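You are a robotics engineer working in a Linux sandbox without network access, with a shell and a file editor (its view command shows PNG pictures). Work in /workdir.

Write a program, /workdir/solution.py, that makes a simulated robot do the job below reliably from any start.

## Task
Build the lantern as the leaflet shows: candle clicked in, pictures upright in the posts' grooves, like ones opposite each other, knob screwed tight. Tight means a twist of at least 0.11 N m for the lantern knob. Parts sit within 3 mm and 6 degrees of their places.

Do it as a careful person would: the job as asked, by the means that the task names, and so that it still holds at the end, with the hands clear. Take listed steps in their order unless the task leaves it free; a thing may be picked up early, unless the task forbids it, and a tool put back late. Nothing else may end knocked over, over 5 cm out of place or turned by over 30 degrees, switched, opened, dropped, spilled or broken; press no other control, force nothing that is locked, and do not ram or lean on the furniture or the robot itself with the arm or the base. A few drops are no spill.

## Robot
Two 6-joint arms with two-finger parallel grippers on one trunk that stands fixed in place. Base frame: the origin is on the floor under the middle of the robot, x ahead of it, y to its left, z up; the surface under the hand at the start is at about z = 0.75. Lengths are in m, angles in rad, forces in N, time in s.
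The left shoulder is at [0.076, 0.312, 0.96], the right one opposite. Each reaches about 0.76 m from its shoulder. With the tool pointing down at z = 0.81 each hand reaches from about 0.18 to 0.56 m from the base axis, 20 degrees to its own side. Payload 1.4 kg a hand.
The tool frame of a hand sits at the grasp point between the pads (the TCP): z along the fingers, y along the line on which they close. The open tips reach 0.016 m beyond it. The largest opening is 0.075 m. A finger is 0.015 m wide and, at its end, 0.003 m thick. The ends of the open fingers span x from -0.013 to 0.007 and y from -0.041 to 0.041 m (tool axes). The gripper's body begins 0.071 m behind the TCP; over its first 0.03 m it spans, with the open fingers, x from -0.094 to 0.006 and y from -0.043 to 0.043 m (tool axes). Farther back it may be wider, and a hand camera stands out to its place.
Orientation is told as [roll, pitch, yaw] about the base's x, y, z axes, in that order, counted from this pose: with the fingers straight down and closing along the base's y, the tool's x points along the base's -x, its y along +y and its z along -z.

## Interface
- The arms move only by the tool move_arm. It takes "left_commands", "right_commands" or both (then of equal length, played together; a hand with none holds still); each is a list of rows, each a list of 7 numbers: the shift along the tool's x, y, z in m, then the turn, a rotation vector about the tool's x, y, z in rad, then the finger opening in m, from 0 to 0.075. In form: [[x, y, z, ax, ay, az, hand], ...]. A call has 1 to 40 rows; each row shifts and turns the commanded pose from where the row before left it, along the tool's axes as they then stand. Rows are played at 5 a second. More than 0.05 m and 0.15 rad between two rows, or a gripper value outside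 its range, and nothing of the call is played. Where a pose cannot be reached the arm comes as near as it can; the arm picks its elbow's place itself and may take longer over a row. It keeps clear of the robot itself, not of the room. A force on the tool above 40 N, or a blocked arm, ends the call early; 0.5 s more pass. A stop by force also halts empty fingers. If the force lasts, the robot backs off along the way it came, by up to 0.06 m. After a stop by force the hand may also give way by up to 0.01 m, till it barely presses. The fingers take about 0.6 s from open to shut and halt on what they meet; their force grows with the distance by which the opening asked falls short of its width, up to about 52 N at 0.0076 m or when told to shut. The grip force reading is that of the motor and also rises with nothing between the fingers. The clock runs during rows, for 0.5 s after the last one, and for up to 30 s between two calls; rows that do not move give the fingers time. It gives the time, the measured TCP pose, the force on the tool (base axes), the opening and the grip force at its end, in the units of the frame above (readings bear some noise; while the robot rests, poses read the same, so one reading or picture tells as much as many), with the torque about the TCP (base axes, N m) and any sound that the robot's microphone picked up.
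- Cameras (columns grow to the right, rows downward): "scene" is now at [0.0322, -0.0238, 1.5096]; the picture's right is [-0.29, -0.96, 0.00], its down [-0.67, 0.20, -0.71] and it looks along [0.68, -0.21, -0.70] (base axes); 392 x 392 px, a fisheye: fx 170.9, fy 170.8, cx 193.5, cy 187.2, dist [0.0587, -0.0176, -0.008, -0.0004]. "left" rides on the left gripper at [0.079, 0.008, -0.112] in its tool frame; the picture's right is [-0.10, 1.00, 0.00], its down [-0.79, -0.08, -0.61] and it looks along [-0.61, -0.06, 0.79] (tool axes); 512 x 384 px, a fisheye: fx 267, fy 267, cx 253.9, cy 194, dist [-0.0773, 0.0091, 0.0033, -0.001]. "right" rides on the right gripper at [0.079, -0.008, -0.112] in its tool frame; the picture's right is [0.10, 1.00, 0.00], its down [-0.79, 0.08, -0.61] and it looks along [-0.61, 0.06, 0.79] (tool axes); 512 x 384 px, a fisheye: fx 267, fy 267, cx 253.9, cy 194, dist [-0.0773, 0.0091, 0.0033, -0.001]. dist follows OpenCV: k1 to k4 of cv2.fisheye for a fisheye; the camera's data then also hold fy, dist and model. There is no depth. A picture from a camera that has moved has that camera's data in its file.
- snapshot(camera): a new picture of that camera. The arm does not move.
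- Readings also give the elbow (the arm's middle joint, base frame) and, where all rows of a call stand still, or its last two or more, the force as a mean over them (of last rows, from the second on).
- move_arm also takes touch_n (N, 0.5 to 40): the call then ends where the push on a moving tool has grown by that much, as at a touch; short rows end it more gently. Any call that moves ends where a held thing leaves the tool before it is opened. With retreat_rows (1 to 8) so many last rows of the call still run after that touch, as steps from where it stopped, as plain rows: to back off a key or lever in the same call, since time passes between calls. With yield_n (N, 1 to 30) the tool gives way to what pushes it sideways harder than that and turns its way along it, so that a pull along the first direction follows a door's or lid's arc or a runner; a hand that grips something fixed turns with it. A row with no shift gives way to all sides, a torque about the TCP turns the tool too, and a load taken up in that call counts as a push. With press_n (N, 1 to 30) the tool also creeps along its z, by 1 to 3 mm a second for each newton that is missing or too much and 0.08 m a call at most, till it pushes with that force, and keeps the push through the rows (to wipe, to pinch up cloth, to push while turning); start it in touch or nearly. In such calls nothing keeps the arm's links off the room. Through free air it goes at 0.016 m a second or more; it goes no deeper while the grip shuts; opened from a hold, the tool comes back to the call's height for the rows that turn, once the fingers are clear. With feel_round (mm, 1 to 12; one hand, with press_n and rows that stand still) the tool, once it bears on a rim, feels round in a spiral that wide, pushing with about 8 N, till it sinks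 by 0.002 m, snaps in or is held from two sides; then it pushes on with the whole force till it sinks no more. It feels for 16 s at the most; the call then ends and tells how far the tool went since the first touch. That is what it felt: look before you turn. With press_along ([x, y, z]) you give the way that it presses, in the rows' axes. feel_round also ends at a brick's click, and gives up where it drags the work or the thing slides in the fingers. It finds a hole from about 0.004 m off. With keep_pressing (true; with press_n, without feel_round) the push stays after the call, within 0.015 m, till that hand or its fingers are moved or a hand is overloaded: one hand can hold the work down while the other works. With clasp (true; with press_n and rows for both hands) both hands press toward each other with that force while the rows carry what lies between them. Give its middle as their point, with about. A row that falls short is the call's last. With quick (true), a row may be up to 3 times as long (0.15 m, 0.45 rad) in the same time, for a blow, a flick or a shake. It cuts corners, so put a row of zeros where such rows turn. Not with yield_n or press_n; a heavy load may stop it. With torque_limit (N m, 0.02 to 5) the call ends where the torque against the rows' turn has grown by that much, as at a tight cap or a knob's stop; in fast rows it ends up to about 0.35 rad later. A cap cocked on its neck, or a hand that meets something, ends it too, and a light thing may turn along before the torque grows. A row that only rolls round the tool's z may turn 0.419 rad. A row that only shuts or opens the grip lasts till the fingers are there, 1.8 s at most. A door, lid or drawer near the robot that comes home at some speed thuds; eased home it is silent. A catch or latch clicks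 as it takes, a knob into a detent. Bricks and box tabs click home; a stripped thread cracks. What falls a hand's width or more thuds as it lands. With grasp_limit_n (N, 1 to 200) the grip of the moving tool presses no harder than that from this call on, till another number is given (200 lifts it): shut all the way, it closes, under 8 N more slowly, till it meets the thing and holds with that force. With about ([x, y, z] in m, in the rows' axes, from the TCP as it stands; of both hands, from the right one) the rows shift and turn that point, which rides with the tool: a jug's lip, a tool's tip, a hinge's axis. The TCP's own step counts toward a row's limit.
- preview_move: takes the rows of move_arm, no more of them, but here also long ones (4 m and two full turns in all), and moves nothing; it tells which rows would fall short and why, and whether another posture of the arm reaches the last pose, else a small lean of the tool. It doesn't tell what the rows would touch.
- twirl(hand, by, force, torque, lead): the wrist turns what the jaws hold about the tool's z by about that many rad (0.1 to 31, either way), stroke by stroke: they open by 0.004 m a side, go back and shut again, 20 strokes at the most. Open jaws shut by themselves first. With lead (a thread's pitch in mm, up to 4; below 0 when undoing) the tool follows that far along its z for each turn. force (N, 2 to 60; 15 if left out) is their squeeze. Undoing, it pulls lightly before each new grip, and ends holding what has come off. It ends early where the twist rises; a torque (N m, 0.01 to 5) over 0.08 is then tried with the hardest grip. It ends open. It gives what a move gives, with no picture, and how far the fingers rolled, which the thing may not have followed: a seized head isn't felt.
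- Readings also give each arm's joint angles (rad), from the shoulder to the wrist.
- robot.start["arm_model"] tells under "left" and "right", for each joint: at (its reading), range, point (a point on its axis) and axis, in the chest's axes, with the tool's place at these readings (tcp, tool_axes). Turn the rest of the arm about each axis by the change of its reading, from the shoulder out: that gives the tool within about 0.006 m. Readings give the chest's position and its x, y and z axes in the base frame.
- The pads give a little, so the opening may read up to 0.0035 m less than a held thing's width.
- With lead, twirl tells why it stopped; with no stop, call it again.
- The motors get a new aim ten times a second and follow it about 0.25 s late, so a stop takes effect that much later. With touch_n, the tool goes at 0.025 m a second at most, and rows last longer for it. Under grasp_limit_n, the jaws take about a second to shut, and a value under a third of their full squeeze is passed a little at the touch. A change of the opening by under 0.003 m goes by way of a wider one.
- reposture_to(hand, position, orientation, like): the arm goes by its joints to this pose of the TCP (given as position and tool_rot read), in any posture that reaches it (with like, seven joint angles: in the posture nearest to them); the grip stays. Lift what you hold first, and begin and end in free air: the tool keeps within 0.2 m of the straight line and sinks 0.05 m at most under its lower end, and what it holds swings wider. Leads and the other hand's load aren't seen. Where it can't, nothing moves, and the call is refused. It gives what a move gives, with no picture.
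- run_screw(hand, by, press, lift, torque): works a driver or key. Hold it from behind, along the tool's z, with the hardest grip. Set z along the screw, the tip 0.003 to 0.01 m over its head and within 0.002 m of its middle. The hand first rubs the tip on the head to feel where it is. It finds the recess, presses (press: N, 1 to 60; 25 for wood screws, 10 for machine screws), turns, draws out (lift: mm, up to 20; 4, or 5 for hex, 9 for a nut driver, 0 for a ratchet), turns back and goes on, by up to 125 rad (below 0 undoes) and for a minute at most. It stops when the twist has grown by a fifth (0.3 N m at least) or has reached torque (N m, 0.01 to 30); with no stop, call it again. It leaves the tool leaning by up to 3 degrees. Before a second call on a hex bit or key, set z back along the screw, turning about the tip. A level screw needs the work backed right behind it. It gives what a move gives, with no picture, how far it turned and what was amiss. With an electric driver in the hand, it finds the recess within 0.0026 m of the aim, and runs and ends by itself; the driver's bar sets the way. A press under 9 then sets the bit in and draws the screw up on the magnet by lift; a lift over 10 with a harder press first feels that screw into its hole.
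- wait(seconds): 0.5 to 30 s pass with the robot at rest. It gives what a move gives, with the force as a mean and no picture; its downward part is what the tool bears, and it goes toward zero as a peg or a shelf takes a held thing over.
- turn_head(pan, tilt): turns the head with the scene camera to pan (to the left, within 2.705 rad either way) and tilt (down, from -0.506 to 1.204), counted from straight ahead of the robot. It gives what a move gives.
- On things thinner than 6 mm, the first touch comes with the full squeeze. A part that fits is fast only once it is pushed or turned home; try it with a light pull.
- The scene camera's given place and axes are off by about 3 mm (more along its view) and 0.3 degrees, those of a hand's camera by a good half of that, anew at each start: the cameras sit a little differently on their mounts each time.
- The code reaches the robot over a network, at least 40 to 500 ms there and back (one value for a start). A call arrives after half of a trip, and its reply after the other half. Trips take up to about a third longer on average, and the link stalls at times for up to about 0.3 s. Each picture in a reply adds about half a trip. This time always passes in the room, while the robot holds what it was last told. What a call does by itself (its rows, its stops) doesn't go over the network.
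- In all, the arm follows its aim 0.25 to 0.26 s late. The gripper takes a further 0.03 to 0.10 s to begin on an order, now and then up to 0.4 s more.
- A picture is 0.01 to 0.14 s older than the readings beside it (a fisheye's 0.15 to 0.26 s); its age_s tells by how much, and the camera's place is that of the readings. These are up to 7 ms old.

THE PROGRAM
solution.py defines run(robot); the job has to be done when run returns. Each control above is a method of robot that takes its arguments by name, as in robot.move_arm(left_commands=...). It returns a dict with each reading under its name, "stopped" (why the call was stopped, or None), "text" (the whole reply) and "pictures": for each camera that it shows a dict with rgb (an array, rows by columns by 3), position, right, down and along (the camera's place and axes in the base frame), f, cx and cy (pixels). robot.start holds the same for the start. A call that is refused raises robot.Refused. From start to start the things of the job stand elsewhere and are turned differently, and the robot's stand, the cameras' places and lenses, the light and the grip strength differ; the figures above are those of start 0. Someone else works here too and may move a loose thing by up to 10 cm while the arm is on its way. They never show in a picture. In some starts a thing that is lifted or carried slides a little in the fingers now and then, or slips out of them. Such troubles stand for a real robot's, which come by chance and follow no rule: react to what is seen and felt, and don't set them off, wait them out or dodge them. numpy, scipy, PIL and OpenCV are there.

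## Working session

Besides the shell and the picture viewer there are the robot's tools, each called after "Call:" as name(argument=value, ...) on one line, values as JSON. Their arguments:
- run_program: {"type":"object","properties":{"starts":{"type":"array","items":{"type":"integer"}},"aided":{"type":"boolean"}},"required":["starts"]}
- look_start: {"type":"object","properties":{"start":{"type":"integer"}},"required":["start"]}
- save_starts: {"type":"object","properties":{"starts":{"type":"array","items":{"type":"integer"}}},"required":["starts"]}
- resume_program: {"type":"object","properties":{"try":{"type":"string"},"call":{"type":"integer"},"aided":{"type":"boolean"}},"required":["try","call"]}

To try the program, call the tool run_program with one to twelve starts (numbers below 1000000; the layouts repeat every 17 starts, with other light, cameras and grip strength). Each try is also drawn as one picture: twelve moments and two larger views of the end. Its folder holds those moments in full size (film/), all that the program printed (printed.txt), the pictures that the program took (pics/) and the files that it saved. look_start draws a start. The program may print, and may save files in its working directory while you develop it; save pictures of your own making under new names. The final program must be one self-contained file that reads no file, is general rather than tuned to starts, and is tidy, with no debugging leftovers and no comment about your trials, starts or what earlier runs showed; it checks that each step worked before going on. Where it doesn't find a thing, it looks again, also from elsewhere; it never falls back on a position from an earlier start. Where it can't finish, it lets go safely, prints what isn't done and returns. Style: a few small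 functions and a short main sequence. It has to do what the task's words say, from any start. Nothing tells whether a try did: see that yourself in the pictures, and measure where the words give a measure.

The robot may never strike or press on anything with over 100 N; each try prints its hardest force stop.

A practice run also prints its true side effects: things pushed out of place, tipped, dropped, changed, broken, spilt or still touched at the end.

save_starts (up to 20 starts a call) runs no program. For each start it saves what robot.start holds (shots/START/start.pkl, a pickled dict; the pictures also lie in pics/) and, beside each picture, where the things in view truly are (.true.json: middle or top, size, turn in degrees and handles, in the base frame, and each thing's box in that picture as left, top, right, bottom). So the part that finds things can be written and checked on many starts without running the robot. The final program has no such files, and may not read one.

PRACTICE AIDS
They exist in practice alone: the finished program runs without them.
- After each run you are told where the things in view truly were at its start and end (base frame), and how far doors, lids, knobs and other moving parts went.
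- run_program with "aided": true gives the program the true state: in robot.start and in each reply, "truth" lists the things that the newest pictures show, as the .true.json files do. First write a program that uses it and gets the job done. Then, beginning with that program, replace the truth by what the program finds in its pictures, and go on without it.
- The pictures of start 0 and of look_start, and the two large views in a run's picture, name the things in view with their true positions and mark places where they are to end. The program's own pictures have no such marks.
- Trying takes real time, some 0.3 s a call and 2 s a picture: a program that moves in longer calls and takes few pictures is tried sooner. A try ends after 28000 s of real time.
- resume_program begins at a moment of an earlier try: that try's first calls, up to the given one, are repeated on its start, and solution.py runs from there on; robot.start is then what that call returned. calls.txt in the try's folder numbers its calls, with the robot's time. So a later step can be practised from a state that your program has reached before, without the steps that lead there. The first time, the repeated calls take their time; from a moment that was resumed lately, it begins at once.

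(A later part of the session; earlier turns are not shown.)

```bash
cd /workdir; cat src/g_build.py src/h_*.py
```

```text
# ---------------------------------------------------------------- taking and putting down

# floor: lowest height of the fingertips on the part, width: between them (mm); step: turn between its grips,
# alike: turn after which it fits its seat again (degrees); entry: height over the seat at which it meets it,
# clear: height at which it is free all round (mm); push: force that takes it home (N).
# A close fit is started askew: the part leans by cock (degrees), so that its corner (mm) dips in first,
# this far short of its place (mm), and is dragged (N) till that corner meets the walls.
Kind = collections.namedtuple('Kind', 'floor width step alike entry clear push corner cock short drag',
                              defaults=[(0, 0, 0), 0, 0, 0])
PANEL = Kind(80, 3, 180, 180, 100.5, 112, 3)
KINDS = {'base': Kind(22.5, 41, 15, 90, 0, 0, 0), 'candle': Kind(15.5, 34, 15, 15, 9.5, 10, 18),
         'post': Kind(88, 16, 90, 360, 11, 11, 3, (3.4, 3.4, 0), 7, 2.5, 1),
         'blossom panel': PANEL, 'fish panel': PANEL, 'top frame': Kind(50, 13.6, 90, 90, 11.5, 15, 6),
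         'large roof': Kind(23.5, 34, 90, 90, 42, 78, 3, (-7, -7, 22), -4, 2, 0.5),
         'small roof': Kind(19.5, 26, 90, 90, 10, 42, 3, (-7, -7, 18), -4, 2, 0.5),
         'knob': Kind(10.5, 28, 15, 15, 13.5, 14, 2)}


def grip_pose(kind, yaw, tilt, lean=0):
    """The tool's pose in the axes of a part that it holds."""
    height = kind.floor + 8.5 * (np.cos(tilt * DEG) + abs(np.sin(tilt * DEG)))
    return tool(0, 0, height * MM, yaw * DEG, 0) @ turn(0, lean * DEG) @ turn(1, -tilt * DEG) @ inv(PINCH)


def near_trunk(T):
    """Would the robot refuse this tool pose, for having the hand's body low and close to its trunk?"""
    return T[2, 3] < 0.84 and put(T, np.c_[box(100, 120, -44), [-70] * 4] * MM)[:, 0].min() < 0.171


def has_hold(arm, part):
    """Do the shut fingers stand as far apart as the part is wide?"""
    width = KINDS[part.name].width * MM
    return max(0.5 * MM, width - 7 * MM) < arm.opening < width + 3 * MM


class Seat:
    """Where a part belongs: a pose in a thing's axes, or on the table; posts are those that take the part."""

    def __init__(self, holder, local, posts=()):
        self.holder, self.local, self.posts = holder, local, posts

    @property
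    def pose(self):
        T = self.local if self.holder is None else self.holder.pose @ self.local
        if len(self.posts) < 4:
            return T
        tops = np.array([put(inv(T) @ post.pose, [0, 0, 0.12])[:2] @ [1, 1j] for post in self.posts])
        return T @ at(tops.mean().real, tops.mean().imag, 0, np.angle(-((tops - tops.mean()) ** 4).sum()) / 4)

    def over(self, part, height):
        """The tool pose that has the held part this many mm over the seat."""
        return self.pose @ at(z=height * MM) @ inv(part.local)

    def miss(self, part):
        """The part's place in the seat's axes, in mm."""
        return (inv(self.pose) @ part.pose)[:3, 3] / MM


class Carrier(Bench):
    """Takes parts and stands them on the table."""

    def holds(self, arm, part, pose, lift, leans, cramped):
        """The grips (yaw and tilt) with which the arm can hold the part at this pose, with their cost and lean.
        For a cramped place more grips are weighed, even those that may brush a neighbour."""
        kind, found, obstacles = KINDS[part.name], {}, self.obstacles(arm, [self.other(arm), *part.family()])
        hand, any_way = hand_shape(round(kind.width + 22)), kind.step < 90
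        yaws = range(0, 360, 5 if cramped and any_way else kind.step)
        tilts = range(-10, 61, 5) if cramped else range(0, 51, 10 if any_way else 5)
        for yaw, tilt, lean in itertools.product(yaws, tilts, leans):
            T = pose @ grip_pose(kind, yaw, tilt, lean)
            if (yaw, tilt) in found and found[yaw, tilt][0] < 3 or leeway(backward(arm.side, T)) < -0.3 or near_trunk(T):
                continue
            cost = max(strain(arm.joints_for(U)) for U in (T, T @ BACK, at(z=lift) @ T)) + abs(lean) / 2 + ((tilt - 25) / 30) ** 2
            room = gap([(hand, T), (hand, T @ BACK)], obstacles, 12 * MM) / MM if cost < np.inf else -np.inf
            if room > (-3 if cramped else 1.5):
                found[yaw, tilt] = min(found.get((yaw, tilt), (np.inf,)), (cost + 4 / max(room, 1.5) + max(0, 1.5 - room), lean))
        return found

    def plan(self, part, pose, cramped=False):
        """The best way to get the part to the pose: cost, arm, grip (yaw and tilt), its lean, and the part's turn in its seat."""
        kind, options = KINDS[part.name], []
        for arm in self.arms:
            takes = self.holds(arm, part, part.pose, 25 * MM, (0, 3, -3, 6, -6, 9, -9) if kind is PANEL else (0,), cramped)
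            puts = takes and self.holds(arm, part, pose, (kind.clear + 12) * MM, (0,), cramped)
            crossing = arm.side * (pose[1, 3] - part.pose[1, 3]) > 0.03 and part is not self.base
            options += [(takes[a][0] + puts[b][0] + 1.5 * crossing + 10 * cramped + self.tried[part, arm, a], arm, a, takes[a][1], b[0] - a[0])
                        for a in takes for b in puts if a[1] == b[1] and (b[0] - a[0]) % kind.alike == 0]
        if not options and not cramped:
            return self.plan(part, pose, cramped=True)
        return min(options, key=lambda o: o[0], default=(np.inf, None, None, None, None))

    def take(self, part, seat):
        """Grips the part so that it can go to the seat, and lifts it. If it comes to a second time, another grip is favoured."""
        _, arm, angles, lean, spin = self.plan(part, seat.pose)
        if arm is None:
            raise Failed(f'no grip takes the {part.name} to its place')
        kind = KINDS[part.name]
        grip, leaning = grip_pose(kind, *angles), grip_pose(kind, *angles, lean)
        self.tried[part, arm, angles] += 0.5
        if gap([(hand_shape(75), part.pose @ leaning @ BACK)], [(hand_shape(75), self.other(arm).pose)], 0.08) < 0.08:
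            self.park(self.other(arm))
        arm.grip = (kind.width + 22) * MM
        self.travel(arm, part.pose @ leaning @ BACK)
        for offset in (at(z=-20 * MM), np.eye(4)):
            self.expect(arm, [part, self.rack] if part.parent is self.rack else [part])
            arm.line(part.pose @ leaning @ offset)
        arm.settle(part.pose @ leaning, PINCH[:3, 3], 1.2 * MM)
        arm.fingers(0)
        if not has_hold(arm, part):
            arm.fingers((kind.width + 22) * MM)
            arm.withdraw()
            raise Failed(f'the fingers missed the {part.name}')
        seat.local = seat.local @ turn(2, spin * DEG)
        self.lift(part, arm, grip)

    def lift(self, part, arm, grip):
        """Lifts the gripped part. A post that takes the rack along is put back."""
        origin, start = Seat(part.parent, part.local), arm.pose
        top = at(z=(25 if origin.holder in (None, self.rack) else KINDS[part.name].clear + 12) * MM) @ start
        part.set(arm, inv(grip), spread(0, 0, 0, 0, 0, 10 * (part is self.base)))
        part.loosen(in_fingers(part, 1.5, 0.3, 1.5, 0.7, 2, 0.7))
        arm.line(top, free=False)
        self.rack.loosen(spread(2, 2, 0, 0, 0, 0.7) * (origin.holder is self.rack))
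        if missing(self.check_hold(part), [self.rack]) and origin.holder is self.rack and part in self.posts:
            arm.line(start, free=False)
            if arm.pose[2, 3] < start[2, 3] + 5 * MM:
                self.release(part, origin)
                raise Failed('the post sticks in the rack')
            arm.line(top, free=False)

    def check_hold(self, part, watched=False):
        """Sees how the part sits in the fingers, even if it has slid. Of a panel only the other hand's camera can tell that."""
        if not has_hold(part.parent, part):
            raise Failed(f'the {part.name} has slipped out')
        blind = part in self.panels and not watched
        for slide in (1, 5):
            part.loosen(in_fingers(part, 1, 0.1, 1, 0.2, 2, 0.2) * (0 if blind else slide ** 2))
            views = [self.look(arm) for arm in (self.other(part.parent), part.parent)[not watched:]]
            if blind or not missing(views, [part]):
                return views
        raise Failed(f'the {part.name} does not show in the fingers')

    def release(self, part, seat):
        """Lets go of the part and draws the hand back."""
        arm, foot = part.parent, part.pose
        arm.relax()
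        arm.fingers((KINDS[part.name].width + 20) * MM)
        if seat.holder:
            part.set(seat.holder, seat.local, spread(1, 1, 1, 0.7, 0.7, 2))
        else:
            part.stand(foot, UPRIGHT, spread(4, 4, 2, 0.1, 0.1, 3))
        arm.withdraw()

    def set_down(self, part, seat):
        """Stands the held part on the table."""
        arm = part.parent
        self.travel(arm, seat.over(part, 15))
        with contextlib.suppress(Failed):
            self.check_hold(part)
        arm.settle(seat.over(part, 8), part.local[:3, 3], 1.5 * MM, 2)
        arm.line(seat.over(part, -8), free=False)
        self.release(part, seat)
        if not self.look(arm).seen.get(part):
            self.locate(part)


# ---------------------------------------------------------------- putting in

TRIES = 14
GROOVE_TOP = (0, 0, 0.106)           # in a post's axes
SPLAY = 8                            # mm by which two posts may stand apart at the top, by their play alone
# A panel enters the grooves from the side, while it reaches down to this height over its seat (mm): one edge
# pushes a post back and sweeps over its face till the post drops onto it; then the other edge does the same.
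# The stops on the way: mm along the panel, mm outward, and degrees by which the other edge is swung out.
LATCH_HEIGHT = 86
LATCH_STOPS = [(-9, 2, 12), (0.5, 3.5, 12), (0.5, -4, 12), (9.5, 0, 12), (9.5, 0, 3), (0, 0, 3), (0, -4, 0), (0, 3.5, 0)]


def scatter(attempt, pitch=0.45):
    """A small shift of the aim, which spirals out from try to try, by steps of about the pitch (mm)."""
    return at(*pitch * MM * np.sqrt(attempt % TRIES) * np.array([np.cos(2.4 * attempt), np.sin(2.4 * attempt)]))


def askew(part, seat, side, height, short=1.0):
    """The tool pose that has the part leaning to this side, with its corner this many mm over the rim."""
    kind = KINDS[part.name]
    corner, (x, y) = at(*np.r_[side, 1] * kind.corner * MM), side * kind.cock * DEG
    place = at(*-short * side * kind.short * MM, (kind.entry + height) * MM)
    return seat.pose @ place @ corner @ turn(1, x) @ turn(0, -y) @ inv(part.local @ corner)


def swung(part, seat, end, along, out, angle, height=LATCH_HEIGHT):
    """The tool pose that has a panel at one of LATCH_STOPS, with this end (1 or -1) leading."""
    outward = np.sign(seat.local[:2, 3] @ seat.local[:2, 1])
    edge = at(end * (41.5 + along) * MM, outward * out * MM, height * MM, -end * outward * angle * DEG)
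    return seat.pose @ edge @ at(-end * 41.5 * MM) @ inv(part.local)


class Builder(Carrier):
    """Puts parts in their seats."""

    def easiest(self, part, choices, poses, extra=lambda choice: 0):
        """The two choices to whose poses the hand with the part gets best; the first one twice, if it cannot get to the second."""
        def effort(choice):
            return max(min(strain(arm.joints_for(T)), 9) + 9 * (gap(self.bodies(arm, T)[:1], obstacles) < 3 * MM) for T in poses(choice))

        arm, obstacles = part.parent, self.obstacles(part.parent, [self.other(part.parent)])
        first, second = sorted(choices, key=lambda choice: extra(choice) + effort(choice))[:2]
        return first, second if effort(second) < 9 else first

    def sides(self, part, seat):
        """Two sides to which the part can be dragged, the better first: away from the shoulder it slides most easily."""
        inward = unit(put(inv(seat.pose), [0.06, 0.3 * part.parent.side, 0])[:2])
        return self.easiest(part, CORNERS, lambda side: [askew(part, seat, side, 0)], lambda side: 3 * side @ inward)

    def ends(self, part, seat):
        return self.easiest(part, (1, -1), lambda end: [swung(part, seat, end, *LATCH_STOPS[0], h) for h in (LATCH_HEIGHT, 120)])

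    def watch(self, part, seat, swing=0.0):
        """Points the free hand's camera at the seat, clear of the other hand's way."""
        arm, kind = part.parent, KINDS[part.name]
        poses = [seat.over(part, h) for h in (kind.clear + 12, kind.entry / 2, 0)]
        if kind is PANEL:
            poses.append(swung(part, seat, self.ends(part, seat)[0], *LATCH_STOPS[0]))
            swing = swing / 2 + np.clip(wrap(heading(seat.pose) + np.pi / 2 - self.other(arm).bearing(seat.pose[:3, 3]), np.pi), -0.3, 0.3)
        else:
            poses += [askew(part, seat, side, 3) for side in self.sides(part, seat)]
        way = [(self.bodies(arm, T)[0][0].grown(self.elbow_room), T) for T in poses] + self.bodies(arm, poses[0])
        try:
            view = self.face(self.other(arm), put(seat.pose, [0, 0, (kind.entry + kind.corner[2]) * MM]), 20 * DEG, swing, way)
        except Failed:
            return self.park(self.other(arm))
        if not any(view.seen.get(thing) for thing in seat.holder.family()):
            self.locate(self.base)
            self.park(self.other(arm))

    def observe(self, part):
        """Looks with both cameras, allowing for the lantern having given way to a touch."""
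        self.base.loosen(spread(2, 2, 0, 0, 0, 1.5))
        if missing(self.check_hold(part, watched=True), self.base.family()):
            raise Failed('the lantern is not where it was')

    def align(self, part, target, tolerance=1.1 * MM):
        """Brings the held part to where target() has the tool, as both hand cameras see it."""
        arm, corner = part.parent, np.multiply(KINDS[part.name].corner, [0, 0, MM])
        arm.line(at(z=3 * MM) @ target())
        for _ in range(3):
            arm.settle(target(), put(part.local, corner), tolerance, 3)
            self.observe(part)
            if norm((put(part.pose, corner) - put(target() @ part.local, corner))[:2]) < 1.2 * tolerance:
                return

    def sunk(self, part, seat):
        return seat.miss(part)[2] < KINDS[part.name].entry - 3 and norm(seat.miss(part)[:2]) < 8

    def tap(self, part, seat, attempt):
        """Lowers the part straight onto its seat, at three spots, till it sinks."""
        def hover(spot, height=3):
            return scatter(3 * attempt + spot, 1.0) @ seat.over(part, kind.clear + height)

        arm, kind, origin = part.parent, KINDS[part.name], part.local[:3, 3]
        self.align(part, lambda: hover(0))
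        for spot in range(3):
            if spot:
                arm.line(hover(spot, 6), free=False)
                arm.settle(hover(spot), origin, tries=2)
            low = at(z=(kind.entry - 6 - seat.miss(part)[2]) * MM) @ arm.pose
            arm.line(low, step=3 * MM, free=False)
            arm.press(origin, (low, [0, 0, -1.5]), rows=3)
            if self.sunk(part, seat):
< truncated lines 273-362 >
...)
        for attempt in range(TRIES):
            if attempt % 4 == 3:
                self.watch(part, seat, 0.6 * (-1) ** (attempt // 4))
            self.observe(part)
            if start(part, seat, attempt) and self.push_home(part, seat, attempt):
                self.release(part, seat)
                if kind is PANEL and self.splay(seat, arm) > SPLAY:
                    raise Failed(f'the {part.name} is wedged between its posts')
                return self.check_seated(part, seat)
            self.raise_clear(part, seat)
        raise Failed(f'the {part.name} does not go in')

    def raise_clear(self, part, seat):
        """Lifts the held part straight out of its seat."""
        arm, rise = part.parent, KINDS[part.name].clear + 8 - seat.miss(part)[2]
        if rise > 0 and norm(seat.miss(part)[:2]) < 40:
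            arm.relax()
            arm.line(at(z=rise * MM) @ arm.pose, free=False)
            self.base.loosen(spread(2, 2, 0, 0, 0, 1.5))


# ---------------------------------------------------------------- the knob

TWIST = 0.2                          # N m that count as tight: 0.11, and the joints' friction on top
NOTCH = 10 * DEG                     # from one pose of a stroke to the next
SQUEEZE = 26                         # N on the knob, so that the fingers slip before the thread is harmed


class Screwer(Builder):
    """Screws the knob on, in strokes about its axis."""

    def stroke(self, arm, holds, lift=5 * MM):
        """The longest run of tool poses that turns the knob clockwise with one of these holds, the flatter the worse."""
        axis, obstacles, runs = at(*self.frame.pose[:2, 3]), self.obstacles(arm, [self.other(arm), self.knob]), []

        def fits(T):
            return (strain(arm.joints_for(T)) < 3 and strain(arm.joints_for(at(z=lift) @ T)) < 5
                    and gap([(hand_shape(45), T)], obstacles) > 4 * MM)

        for T in holds:
            first = arm.bearing(axis[:3, 3]) + 90 * DEG - heading(T @ DOWN)
            for good, run in itertools.groupby([axis @ turn(2, first - k * NOTCH) @ inv(axis) @ T for k in range(19)], fits):
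                run = list(run)[:16]
                runs += [(len(run) - np.arccos(min(1, -T[2, 2])) / (5 * DEG), run)] if good and len(run) > 3 else []
        if not runs:
            raise Failed('the hand cannot turn the knob')
        return max(runs, key=lambda r: r[0])[1]

    def start_thread(self, knob, seat):
        """Sets the held knob on the stud and turns it, till the thread holds it against a light pull."""
        arm = knob.parent
        for attempt in range(TRIES):
            run = self.stroke(arm, [seat.over(knob, 8)], 20 * MM)
            seat.local = seat.local @ turn(2, heading(inv(seat.pose) @ run[0] @ knob.local))
            self.watch(knob, seat, 0.5 * (attempt % 3 - 1) * (attempt > 0))
            self.travel(arm, seat.over(knob, 24))
            self.check_hold(knob)
            if any(self.tap(knob, seat, 2 * attempt + again) for again in range(3)):
                self.park(self.other(arm))
                arm.line(*[seat.pose @ at(z=8 * MM, yaw=-k * NOTCH) @ inv(knob.local) for k in range(1, len(run))],
                         step=14 * MM, free=False, push=2)
                arm.line(at(z=8 * MM) @ arm.pose, free=False)
                self.frame.loosen(spread(2, 2, 2, 1, 1, 3))
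                self.check_hold(knob)
                if seat.miss(knob)[2] < 11:
                    arm.line(at(z=-3 * MM) @ arm.pose, free=False)
                    self.let_go(arm, seat, 7.5)
                    return arm
            self.raise_clear(knob, seat)
        raise Failed('the knob does not take the thread')

    def let_go(self, arm, seat, height):
        """Opens the fingers round the knob, which stays on the stud at about this height (mm)."""
        arm.relax()
        arm.fingers(0.045)
        self.knob.set(self.frame, seat.local @ at(z=height * MM), spread(0.5, 0.5, 1, 0.5, 0.5, 0))
        self.frame.loosen(spread(1, 1, 1, 0.5, 0.5, 2))

    def regrip(self, arm):
        """Turns the open hand back, looks, grips the knob anew, and gives the poses of the next stroke."""
        def run():
            return self.stroke(arm, [at(*self.knob.pose[:3, 3]) @ grip_pose(KINDS['knob'], 0, tilt) for tilt in range(0, 46, 5)])

        poses = run()
        nearest = np.argmin([norm(untwist(inv(arm.pose) @ T)[3:]) for T in poses])
        if norm(untwist(inv(arm.pose) @ poses[nearest])[:3]) > 25 * MM:
            self.park(self.other(arm))
            self.travel(arm, poses[0] @ BACK)
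            self.look(arm)
            poses, nearest = run(), 0
        arm.line(*poses[nearest::-3], poses[0], step=24 * MM)
        self.base.loosen(spread(2, 2, 0, 0, 0, 8))
        self.expect(arm, [self.knob])
        poses = run()
        arm.settle(poses[0], PINCH[:3, 3], 2 * MM, 2)
        arm.fingers(0, SQUEEZE)
        if not has_hold(arm, self.knob):
            raise Failed('the fingers missed the knob')
        return poses

    def tighten(self, arm, seat):
        """Turns the started knob. Once it is down on the roof, it goes bit by bit, till the full twist has stayed on it twice running."""
        tight = []
        for _ in range(50):
            poses, height = self.regrip(arm), seat.miss(self.knob)[2]
            with contextlib.suppress(Failed):
                if height > 2.5:
                    arm.line(*poses[1:], step=20 * MM, free=False, push=2)
                for k in range(1, len(poses) - 2, 3):
                    if height <= 2.5 and len(tight) < 2:
                        arm.line(*poses[k:k + 3], step=12 * MM, free=False, push=6)
                        tight = tight + [arm.torque] if arm.torque >= TWIST else []
            self.let_go(arm, seat, max(0, height - len(poses) / 36))
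            if len(tight) == 2:
                print(f'The knob is tight at a twist of {tight[-1]:.2f} N m.')
                return arm.withdraw()
        raise Failed('the knob does not come tight')


# ---------------------------------------------------------------- the lantern

SIDES = [turn(2, k * np.pi / 2) @ at(0, PITCH * MM, 0.0215) for k in range(4)]
POST_PLACES = [turn(2, k * np.pi / 2) @ at(-PITCH * MM, -PITCH * MM, 0.0102) for k in range(4)]
HEIGHTS = {'candle': 0.022, 'top frame': 0.122, 'large roof': 0.133, 'small roof': 0.169, 'knob': 0.199}     # of their seats


class Lantern(Screwer):
    """The leaflet's steps."""

    def attempt(self, part, seat, put_in):
        """Takes the part and puts it in. After a mishap it finds the part again and starts over; after two, by way of a free spot."""
        self.elbow_room, self.tried = ELBOW_ROOM, collections.Counter()
        for mishaps in range(6):
            try:
                if mishaps == 2 and part.name in HEIGHTS and seat.holder:
                    self.put_aside(part)
                if part.parent not in self.arms:
                    self.take(part, seat)
                return put_in(part, seat)
            except Failed as trouble:
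                print(trouble)
                with contextlib.suppress(Failed):
                    self.recover(part, seat)
        raise Failed(f'the {part.name} is not in its place')

    def recover(self, part, seat):
        """Gets clear with a part that is still in the fingers; looks for any other."""
        arm, rests = part.parent, [UPRIGHT] + [LYING[name] for name in LYING if name == part.name]
        if arm in self.arms:
            if has_hold(arm, part):
                return self.raise_clear(part, seat)
            part.stand(part.pose, UPRIGHT, spread(6, 6, 2, 0.1, 0.1, 4))
            part.sighted = False
            arm.line(at(z=0.02) @ arm.pose)
        self.locate(self.rack if part.parent is self.rack else part, rests)

    def crowding(self, pose):
        """The loose parts that would be in the way of the base at this pose."""
        return [p for p in self.things() if p.name in HEIGHTS and gap([(self.base.shape, pose)], [(p.shape, p.pose)], 0.04) < 0.035]

    def shut_in(self):
        """The parts that will be hard to get at once the lantern's walls stand."""
        self.base.shape = SHAPES['walls']
        parts = [p for p in (self.frame, self.large, self.small, self.knob) if norm(p.pose[:2, 3] - self.base.pose[:2, 3]) < 0.3
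                 and self.plan(p, self.base.pose @ at(z=HEIGHTS[p.name]))[0] > 7]
        self.base.shape = SHAPES['base']
        return parts

    def awkwardness(self, pose):
        """How hard it would be to get at the base at this pose, and to slide the panels in."""
        if gap([(self.base.shape, pose)], [(self.rack.shape, self.rack.pose)]) < 8 * MM or put(pose, self.base.shape.points)[:, 0].min() < self.edge:
            return np.inf
        grips = [at(z=0.125) @ grip_pose(PANEL, yaw, tilt) for yaw in (0, 180) for tilt in (15, 30, 40)]
        worst = max(min(strain(backward(1, pose @ side @ grip)) for grip in grips) for side in SIDES)
        return worst + 12 * max(0, norm(pose[:2, 3] - [0.06, -0.3]) - 0.42) + sum(0.4 if p is self.candle else 0.6 for p in self.crowding(pose))

    def place_base(self):
        """Brings the base to a place beside the rack where both hands can work on it."""
        x0, y0 = max(self.edge + 0.08, 0.28), self.rack.pose[1, 3]
        places = [at(x0 + x, y0 - y, TABLE, yaw * DEG) for x in np.arange(0, 0.2, 0.02) for y in (0.195, 0.21, 0.225) for yaw in range(-30, 31, 10)]
        best = min(places, key=self.awkwardness)
        if self.awkwardness(self.base.pose) < self.awkwardness(best) + 0.3:
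            best = self.base.pose
        for part in self.crowding(best):
            self.put_aside(part)
        if norm(best - self.base.pose) > 0.05:
            self.attempt(self.base, Seat(None, best), self.set_down)
        for part in self.shut_in():
            with contextlib.suppress(Failed):
                self.put_aside(part)

    def free_spots(self, part, arm):
        """The best few spots for the part on this arm's side, clear of the work: bare, roomy and handy. Each comes with its cost."""
        obstacles = [(t.shape, t.pose) for t in self.things() if t.name in SEEN and t is not part]
        outline = part.shape.points * [1, 1, 0] * (1 + 0.015 / part.shape.points[:, 0].max())
        turned, spots = heading(inv(part.local) @ DOWN) * (part.parent is arm), []
        for x, y in itertools.product(np.arange(0.09, 0.36, 0.025), np.arange(0, 0.2, 0.025)):
            place = np.array([self.edge + x, self.rack.pose[1, 3] + (0.26 + y if arm.side > 0 else -0.41 - y), TABLE])
            T = at(*place, (arm.side > 0) * arm.bearing(place) - turned)
            room, reach = gap([(part.shape, T)], obstacles, 0.12), norm(place[:2] - [0.06, 0.3 * arm.side])
            if room > 0.012:
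                spots.append((3 * self.unevenness(put(T, outline)) + 0.04 / room + 40 * (reach - 0.4) ** 2, T))
        return sorted(spots, key=lambda spot: spot[0])[:12:3]

    def put_aside(self, part):
        """Stands a part on a free spot."""
        def effort(T):
            return strain(holder.joints_for(T @ inv(part.local))) if holder else self.plan(part, T)[0]

        holder = part.parent if part.parent in self.arms else None
        spots = [(cost + effort(T), T) for arm in self.arms for cost, T in self.free_spots(part, arm)]
        cost, place = min(spots, key=lambda spot: spot[0], default=(np.inf, None))
        if cost == np.inf:
            raise Failed(f'there is no room for the {part.name}')
        self.attempt(part, Seat(None, place), self.set_down)

    def insert_candle(self):
        self.attempt(self.candle, Seat(self.base, at(z=HEIGHTS['candle'])), self.insert)

    def insert_posts(self):
        """Each post goes to the corner at which its grooves face inward with the least turn; the far ones go first."""
        cost = [[self.plan(post, self.base.pose @ place)[0] for place in POST_PLACES] for post in self.posts]
        order = min(itertools.permutations(range(4)), key=lambda o: sum(min(cost[i][k], 99) for k, i in enumerate(o)))
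        self.posts = [self.posts[i] for i in order]
        for k in sorted(range(4), key=lambda k: -norm((self.base.pose @ POST_PLACES[k])[:2, 3] - [0.06, 0.3])):
            self.attempt(self.posts[k], Seat(self.base, POST_PLACES[k]), self.insert)

    def insert_panels(self):
        """The blossom panels go in opposite each other, then the fish panels."""
        free = list(range(4))
        for name in ('blossom panel', 'fish panel'):
            pair = [panel for panel in self.panels if panel.name == name]
            cost = {(p, k): min(self.plan(p, self.base.pose @ SIDES[k])[0], 99) for p in pair for k in free}
            first = min(free, key=lambda k: cost[pair[0], k] + cost[pair[1], (k + 2) % 4])
            for panel, k in zip(pair, (first, (first + 2) % 4)):
                free.remove(k)
                self.attempt(panel, Seat(self.base, SIDES[k], [self.posts[(k + 2) % 4], self.posts[(k + 3) % 4]]), self.insert)

    def on_frame(self, part):
        return Seat(self.frame, at(z=HEIGHTS[part.name] - HEIGHTS['top frame']))

    def put_on_top(self):
        self.attempt(self.frame, Seat(self.base, at(z=HEIGHTS['top frame']), self.posts), self.insert)
        for part in (self.large, self.small):
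            self.attempt(part, self.on_frame(part), self.insert)

    def screw_knob(self):
        """A knob that is on its thread is not taken off again after a mishap."""
        seat = self.on_frame(self.knob)
        for _ in range(4):
            if self.knob.parent is not self.frame:
                arm = self.attempt(self.knob, seat, self.start_thread)
            try:
                return self.tighten(arm, seat)
            except Failed as trouble:
                print(trouble)
                with contextlib.suppress(Failed):
                    arm.fingers(0.045)
                    arm.withdraw()
                    self.recover(self.knob, seat)
        raise Failed('the knob is not tight')

    def clear_hands(self):
        """Sets down what is still held and takes both hands away from the work."""
        for part in [t for t in self.things() if t.name in KINDS and t.parent in self.arms]:
            with contextlib.suppress(Failed, self.robot.Refused):
                self.put_aside(part)
        for arm in self.arms * 2:
            with contextlib.suppress(Failed, self.robot.Refused):
                self.park(arm)


def run(robot):
    lantern = Lantern(robot)
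    steps = [lantern.survey, lantern.place_base, lantern.insert_candle, lantern.insert_posts,
             lantern.insert_panels, lantern.put_on_top, lantern.screw_knob]
    try:
        while steps:
            steps[0]()
            del steps[0]
        print('The lantern is built.')
    except (Failed, robot.Refused) as trouble:
        print(f'Stopped, as {trouble}. Not done:', ', '.join(step.__name__.replace('_', ' ') for step in steps))
    finally:
        lantern.clear_hands()
```

```bash
cd /workdir; ls runs | tail -14; d=$(ls -d runs/035*110* ); echo $d; cat $d/printed.txt; ls $d; tail -40 $d/calls.txt | cut -c1-220
```

```text
033_start95
034_start86
035_start103
035_start104
035_start105
035_start107
035_start110
035_start111
035_start119
035_start123
035_start96
035_start97
035_start98
035_start99
runs/035_start110
the right arm was stopped: stopped in row 8 (right hand): the held thing left the tool; the commanded pose is now the measured one
no grip takes the knob to its place
there is no room for the knob
no grip takes the knob to its place
no grip takes the knob to its place
no grip takes the knob to its place
Stopped, as the knob is not in its place. Not done: screw knob
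calls.txt
film
film.png
pics
printed.txt
solution.py
588 1007.1 s move_arm
589 1008.8 s move_arm
590 1008.9 s snapshot
591 1011.2 s move_arm
592 1012.0 s reposture_to
593 1012.1 s snapshot
594 1015.0 s move_arm
595 1015.9 s reposture_to
596 1017.3 s move_arm
597 1020.0 s move_arm
598 1020.8 s reposture_to
599 1020.9 s snapshot
600 1030.6 s move_arm
601 1031.4 s reposture_to
602 1037.1 s move_arm
603 1037.9 s reposture_to
604 1038.0 s snapshot
605 1045.3 s move_arm
606 1046.1 s reposture_to
607 1046.2 s snapshot
608 1051.7 s move_arm
609 1052.5 s reposture_to
610 1052.6 s snapshot
611 1056.9 s move_arm
612 1057.7 s reposture_to
613 1057.8 s snapshot
614 1069.2 s move_arm
615 1070.0 s reposture_to
616 1070.1 s snapshot
617 1072.7 s move_arm
618 1073.5 s reposture_to
619 1073.8 s snapshot
620 1076.5 s move_arm
621 1077.3 s reposture_to
622 1077.4 s snapshot
623 1080.1 s move_arm
624 1080.9 s reposture_to
625 1081.0 s snapshot
626 1086.5 s move_arm
627 1087.4 s reposture_to
```

```bash
cd /workdir; cat src/f_bench.py
```

```text
# ---------------------------------------------------------------- finding things and getting about

PINCH = at(-2 * MM, 0, 7 * MM)       # the middle of the pads, in the tool's axes
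ELBOW_ROOM = 35 * MM                 # the robot keeps its hands this much farther apart than their shapes ask


def in_fingers(part, *sigmas):
    """Covariance of a held part's pose from its standard errors about the pads, in the tool's axes."""
    A = adjoint(inv(part.local) @ PINCH)
    return A @ spread(*sigmas) @ A.T


def strain(q):
    """How awkward a posture is."""
    return np.inf if leeway(q) < 0.03 else 0.15 / (leeway(q) + 0.05) + 0.15 / (q[2] - 0.3) ** 2 + 0.3 * (q[4] - np.pi / 2) ** 2 + 0.05 * q[5] ** 2


def missing(views, things):
    """Do the views show none of the things, though one of them should have shown?"""
    seen = [view.seen.get(thing) for view in views for thing in things]
    return False in seen and not any(seen)


class Bench(World):
    """The table with the kit on it, the robot at it, and what is known of both."""

    def __init__(self, robot):
        super().__init__()
        self.robot, self.body, self.head, self.leaflet = robot, Node(self, 'robot'), Node(self, 'scene'), Node(self, 'leaflet')
        self.body.known, self.elbow_room, self.tried = True, ELBOW_ROOM, collections.Counter()
        self.arms = [Arm(self, robot, name) for name in SIDE]
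        self.rack, self.base, self.candle, self.frame, self.large, self.small, self.knob = (
            Node(self, name) for name in ('rack', 'base', 'candle', 'top frame', 'large roof', 'small roof', 'knob'))
        self.posts = [Node(self, 'post') for _ in range(4)]
        self.panels = [Node(self, kind + ' panel') for kind in ('blossom', 'fish', 'fish', 'blossom')]

    def other(self, arm):
        return self.arms[arm is self.arms[0]]

    def snapshot(self, camera):
        name = camera.name.split()[0]
        picture = self.robot.snapshot(camera=name)['pictures'][name]
        if camera is self.head:
            camera.local, camera.grey = picture_pose(picture), table_colour(picture)
        else:
            camera.parent.note(picture_pose(picture) @ camera.parent.camera_to_tool)
        return View(picture, camera)

    def look(self, arm):
        """Fits the things near the arm's camera to a new picture; view.seen tells which were where they should be."""
        view = self.snapshot(arm.camera)
        near = [t for t in self.things() if t.name in SEEN and norm((t.pose - arm.camera.pose)[:3, 3]) < 0.45]
        view.seen = {}
        for thing in sorted(near, key=lambda t: list(SEEN).index(t.name)):
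            if thing.parent is self.rack and not self.rack.sighted:
                continue
            thing.loosen(spread(0.05, 0.05, 0.05, 0.03, 0.03, 0.03))
            if thing.parent in self.arms and not (thing.parent is arm and thing in self.panels):     # that one shows edge on
                self.follow(view, thing, in_fingers(thing, 6, 0.2, 6, 0.3, 12, 0.3))
            score = self.fit(view, [thing], SEEN[thing.name]) if thing.sighted else self.fit(view, thing.family(), SEEN[thing.name], 0.4)
            if score is not None:
                view.seen[thing] = score >= SEEN[thing.name]
                thing.sighted |= view.seen[thing]
        arm.sighted |= any(view.seen.values())
        return view

    def expect(self, arm, things):
        """Makes sure that one of the things is where it should be; a second look allows for the arm being off."""
        if missing([self.look(arm)], things):
            arm.loosen(spread(5, 5, 5, 1, 1, 1))
            if missing([self.look(arm)], things):
                raise Failed(f'the {things[0].name} is not where it was')

    def candidates(self, view, part, rests=(UPRIGHT,)):
        """The ways in which the view may show the part on the table, the best first: match, foot and rest."""
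        before, found = (part.parent, part.local, part.rest, part.known, self.cov.copy()), []
        for rest in rests:
            wide = max(6, np.ptp(put(rest, part.shape.points)[:, 0]) / MM / 10)
            yaws = np.arange(0, 360, 30 if part is self.rack else 20) if part is self.rack or rest is not UPRIGHT else (
                [0] if part.name in ROUND else np.arange(0, 90, 22.5))
            middle = put(rest, part.shape.points[part.shape.skin(view.camera.parent)][-1]) * (part is self.candle)
            for spot, yaw in itertools.product(self.spots(view, part, rest, 4 if part.name in ROUND else 2), yaws):
                part.stand(at(*spot, 0, yaw * DEG) @ at(*-middle), rest, spread(wide, wide, 2, *[LEAN.get(part.name, 1)] * 2, 9))
                score, pose = self.fit(view, part.family(), share=0.4), self.trial[self.nodes.index(part)][0]
                found += [(score, pose @ inv(rest), rest)] if score else []
        part.parent, part.local, part.rest, part.known, self.cov = before
        found.sort(key=lambda f: -f[0])
        return [f for i, f in enumerate(found) if all(norm((f[1] - g[1])[:2, 3]) > 0.03 for g in found[:i])]

    def obstacles(self, arm, without=()):
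        """What the hand must keep clear of; by more, as long as it has not seen how true its readings are."""
        return [(t.shape.grown(self.elbow_room if t in self.arms else 0 if arm.sighted or t is self.body else 25 * MM), t.pose)
                for t in self.things() if t not in arm.family() and t not in without]

    def bodies(self, arm, T):
        """The hand and what it holds, with the tool at the pose T."""
        held = [(t.shape, T @ inv(arm.pose) @ t.pose) for t in arm.family()[1:] if t.shape]
        return [(hand_shape(round(max(arm.grip, arm.opening) / MM)), T)] + held

    def route(self, arm, T):
        """Joint angles along a clear way to the pose T, if one is found: ways grow from both ends, by chance, till two can be joined."""
        start, goal, obstacles = arm.q, arm.joints_for(T), self.obstacles(arm)
        if leeway(goal) < 0:
            raise Failed(f'the {arm.name} arm does not reach far enough')

        def room(q):
            return gap(self.bodies(arm, arm.truly(q, arm.weight)[0]), obstacles, 16 * MM)

        def leg(a, b):
            return np.linspace(a, b, int(np.abs((b - a) * [1, 1, 1, 0.7, 0.6, 0.4]).max() / 0.025) + 2)[1:]

        def clear(a, b):
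            return all(room(q) > min(15 * MM, *(g - 1.5 * MM + 0.03 * norm(q - end) for end, g in ends)) for q in RNG.permutation(leg(a, b)))

        ends, ways = [(start, room(start)), (goal, room(goal))], ([[start]], [[goal]])
        for attempt in range(600):
            mine, theirs = ways[attempt % 2], ways[1 - attempt % 2]
            way = mine[int(len(mine) * RNG.random() ** 2)]
            if attempt:
                shift = RNG.normal([0, 0, 0.05], min(0.005 * attempt, 0.06))
                way = way + [arm.joints_for(at(*shift) @ arm.truly(way[-1], arm.weight)[0])]
                if leeway(way[-1]) < 0 or not clear(way[-2], way[-1]):
                    continue
                mine.append(way)
            for other in (theirs[0], theirs[-1]):
                if clear(way[-1], other[-1]):
                    stops = (way + other[::-1])[::-1 if attempt % 2 else 1]
                    return np.concatenate([[a, *leg(a, b)[::-2][::-1]] for a, b in zip(stops, stops[1:])])[1:]

    def travel(self, arm, T, insist=True):
        """Takes the tool to the pose T; where it must, the other arm makes room."""
        path = self.route(arm, T)
        if path is None and insist:
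            self.park(self.other(arm))
            path = self.route(arm, T)
        if path is None:
            raise Failed(f'the {arm.name} arm finds no clear way')
        arm.move(path)
        arm.sync()

    def park(self, arm):
        arm.grip = arm.grip if len(arm.family()) > 2 else OPEN
        T = tool(0.2, 0.56 * arm.side, 1.0, 1.0 * arm.side, 0.3)
        if norm((arm.pose - T)[:3, 3]) > 0.03:
            self.travel(arm, T, insist=False)

    def viewpoints(self, arm, point, tilt, swing, avoid):
        """Clear tool poses from which the camera sees the point: near it, and about at this tilt and swing."""
        options, obstacles = [], self.obstacles(arm) + list(avoid)
        blinds = [t for t in self.things() if t not in arm.family() and t.shape.distance(put(inv(t.pose), [point]))[0] > 15 * MM]
        for t, s in itertools.product(np.arange(-10, 51, 10) * DEG, np.arange(-90, 91, 15) * DEG):
            turned = tool(0, 0, 0, arm.bearing(point) + s, t)
            for distance, (u, v) in itertools.product(np.arange(0.19, 0.4, 0.03), ((0, -0.3), (0, -0.6), (0.55, -0.3), (-0.55, -0.3))):
                T = at(*point - put(turned @ arm.camera.local, distance * unit(np.array([u, v, 1])))) @ turned
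                options.append((strain(backward(arm.side, T)) + 20 * distance + 3 * (u * u + (v + 0.3) ** 2)
                                + 3 * (t - tilt) ** 2 + 3 * (s - swing) ** 2, T))
        for cost, T in sorted(options, key=lambda o: o[0]):
            if (cost < np.inf and T[2, 3] > TABLE + 0.1 and all(gap([(hand_shape(75), T)], [o]) >= 0.02 for o in obstacles[::-1])
                    and leeway(arm.joints_for(T)) > 0.03 and not hidden(T @ arm.camera.local, point[None], blinds)[0]):
                yield T

    def face(self, arm, point, tilt=10 * DEG, swing=0.0, avoid=()):
        """Points the arm's camera at the point and looks."""
        arm.grip = OPEN
        for T in itertools.islice(self.viewpoints(arm, np.array(point), tilt, swing, avoid), 0, 12, 3):
            try:
                self.travel(arm, T, insist=False)
                return self.look(arm)
            except Failed as trouble:
                print(trouble)
        raise Failed(f'the {arm.name} camera finds no place to look from')

    def guesses(self, part, rests):
        """Where to look for a part: where it was, where the head camera may show it, then all over the table."""
        if part.known:
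            yield put(part.pose, part.shape.middle)
        for arm in self.arms:
            self.park(arm)
        for _, foot, _ in self.candidates(self.snapshot(self.head), part, rests)[:3]:
            yield put(foot, [0, 0, 0.02])
        yield from np.array([(self.edge + x, y, TABLE + 0.02) for x in (0.3, 0.1) for y in np.arange(0.6, -0.7, -0.2)])

    def look_at(self, place, swing=0.0):
        """Looks at this place with the nearer free hand."""
        arm = min(self.arms, key=lambda a: (len(a.family()) > 2, -a.side * place[1]))
        if norm(self.other(arm).pose[:2, 3] - place[:2]) < 0.25:
            self.park(self.other(arm))
        return self.face(arm, place, swing=swing * arm.side)

    def spot(self, view, part, rests=(UPRIGHT,), near=None):
        """Takes the part to be where it matches the view best, if it matches anywhere (or near this place)."""
        before, part.sighted = heading(part.pose), False
        for score, foot, rest in self.candidates(view, part, rests):
            if score >= SEEN[part.name] and (near is None or norm(foot[:2, 3] - near[:2]) < 0.18):
                if part is self.base:
                    foot = foot @ turn(2, before - heading(foot) - wrap(before - heading(foot), np.pi / 2))
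                part.stand(foot, rest, spread(6, 6, 2 if rest is UPRIGHT else 4, *[LEAN.get(part.name, 1)] * 2, 4))
                return True

    def locate(self, part, rests=(UPRIGHT,)):
        """Makes sure with a hand camera where the part is: a new find counts once a second view bears it out."""
        for place in self.guesses(part, rests):
            with contextlib.suppress(Failed):
                for swing in (0, -0.6, 0.3):
                    view = self.look_at(place, swing)
                    if view.seen.get(part):
                        return
                    if not self.spot(view, part, rests, place):
                        break
                    place = put(part.pose, part.shape.middle)
        raise Failed(f'the {part.name} is not to be seen')

    def shade(self, view, part, points):
        """The logarithm of the colour at those of the part's points that show, else nan."""
        points = put(part.pose, points * MM)
        uv = project(view.picture, put(inv(view.camera.pose), points))
        shows = usable(view.picture, uv) & ~hidden(view.camera.pose, points, self.things())
        return np.where(shows[:, None], lookup(view.log, uv), np.nan)

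    def grooves(self, view, post):
        """For each face of the post: how much the view speaks for a dark groove down its middle."""
        for k in range(4):
            face = turn(2, k * np.pi / 2)
            lines = [put(face, [(8.3, y, z) for z in range(25, 105, 2)]) for y in (-5, 0, 5)]
            one, middle, two = (self.shade(view, post, line)[:, 0] for line in lines)
            sight = unit(put(inv(post.pose @ face), view.camera.pose[:3, 3])[:2])
            yield np.nansum((np.minimum(one, two) - middle).clip(-0.1, 0.3) - 0.1) * (sight[0] > 0.6)

    def read_rack(self):
        """Looks which way the posts' grooves face, from as many sides as that takes, and which picture each panel bears."""
        arm, dark, blue, points = self.arms[0], 0, [], [put(self.rack.pose, [x, -0.06, 0.07]) for x in (-0.1, 0.03, -0.02)]
        face = np.array([(x, y, z) for x in range(-30, 31, 6) for y in (-1.8, 1.8) for z in range(30, 95, 6)])
        for k, direction in enumerate((-20, -30, -65, 0, -90, -20, -140, 20, -60, -120)):
            view = self.face(arm, points[k], swing=direction * DEG - arm.bearing(points[k]))
            dark += np.array([np.fromiter(self.grooves(view, post), float) * bool(view.seen.get(post)) for post in self.posts])
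            blue.append([self.shade(view, panel, face) @ [0, -1, 1] for panel in self.panels])
            turns = dark + np.roll(dark, -1, axis=1)
            lead = np.diff(np.sort(turns))[:, -1]
            if k >= 2:
                if lead.min() > 7:
                    break
                points.append(put(self.posts[lead.argmin()].pose, [0, 0, 0.065]))
        for post, best in zip(self.posts, turns.argmax(1)):
            post.shape = SHAPES['post']
            post.set(self.rack, at(*post.local[:3, 3], best * np.pi / 2), spread(1, 1, 0.5, 0.7, 0.7, 0.4))
        for rank, i in enumerate(np.argsort(np.nanmedian(blue, axis=(0, 2)))):
            self.panels[i].name = 'fish panel' if rank < 2 else 'blossom panel'
            self.panels[i].shape = SHAPES[self.panels[i].name]

    def overview(self):
        """Finds the larger things in the head camera's picture, and the near edge of the table."""
        view = self.table_view = self.snapshot(self.head)
        grid = table_grid()[:60, 100:160]
        light = lookup(view.log[..., 1], project(view.picture, put(inv(self.head.pose), grid)))
        self.edge = grid[np.argmax(np.median(np.diff(light, axis=0), axis=1)), 0, 0]
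        for i, (post, panel) in enumerate(zip(self.posts, self.panels)):
            post.shape = SHAPES['plain post']
            post.set(self.rack, at(0.052 * i - 0.100, -0.085, 0.008), spread(0.7, 0.7, 0.5, 0.7, 0.7, 0.4))
            panel.set(self.rack, at(0.052 * i - 0.102, 0.04, 0.006, np.pi / 2), spread(1.5, 0.7, 0.5, 2, 0.3, 1))
        for part in (self.rack, self.base, self.frame, self.large, self.small, self.knob, self.candle):
            self.spot(view, part)
            self.leaflet.local, self.leaflet.known = at(*self.rack.pose[:2, 3], TABLE), self.rack.known

    def unevenness(self, points):
        """By how much the colours differ in which the overview shows these points."""
        uv = project(self.table_view.picture, put(inv(self.head.pose), points))
        return np.ptp(lookup(self.table_view.log, uv), axis=0).max()

    def survey(self):
        """Finds all parts: from the head first, then from close by."""
        for arm in self.arms:
            arm.sync()
            self.park(arm)
        self.robot.turn_head(pan=-0.15, tilt=1.0)
        self.overview()
        self.locate(self.base)
        self.face(self.arms[int(self.base.pose[1, 3] >= 0)], self.base.pose[:3, 3])
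        self.locate(self.rack)
        self.read_rack()
        for part in (self.frame, self.large, self.small, self.knob, self.candle):
            if not part.sighted:
                self.locate(part)
```

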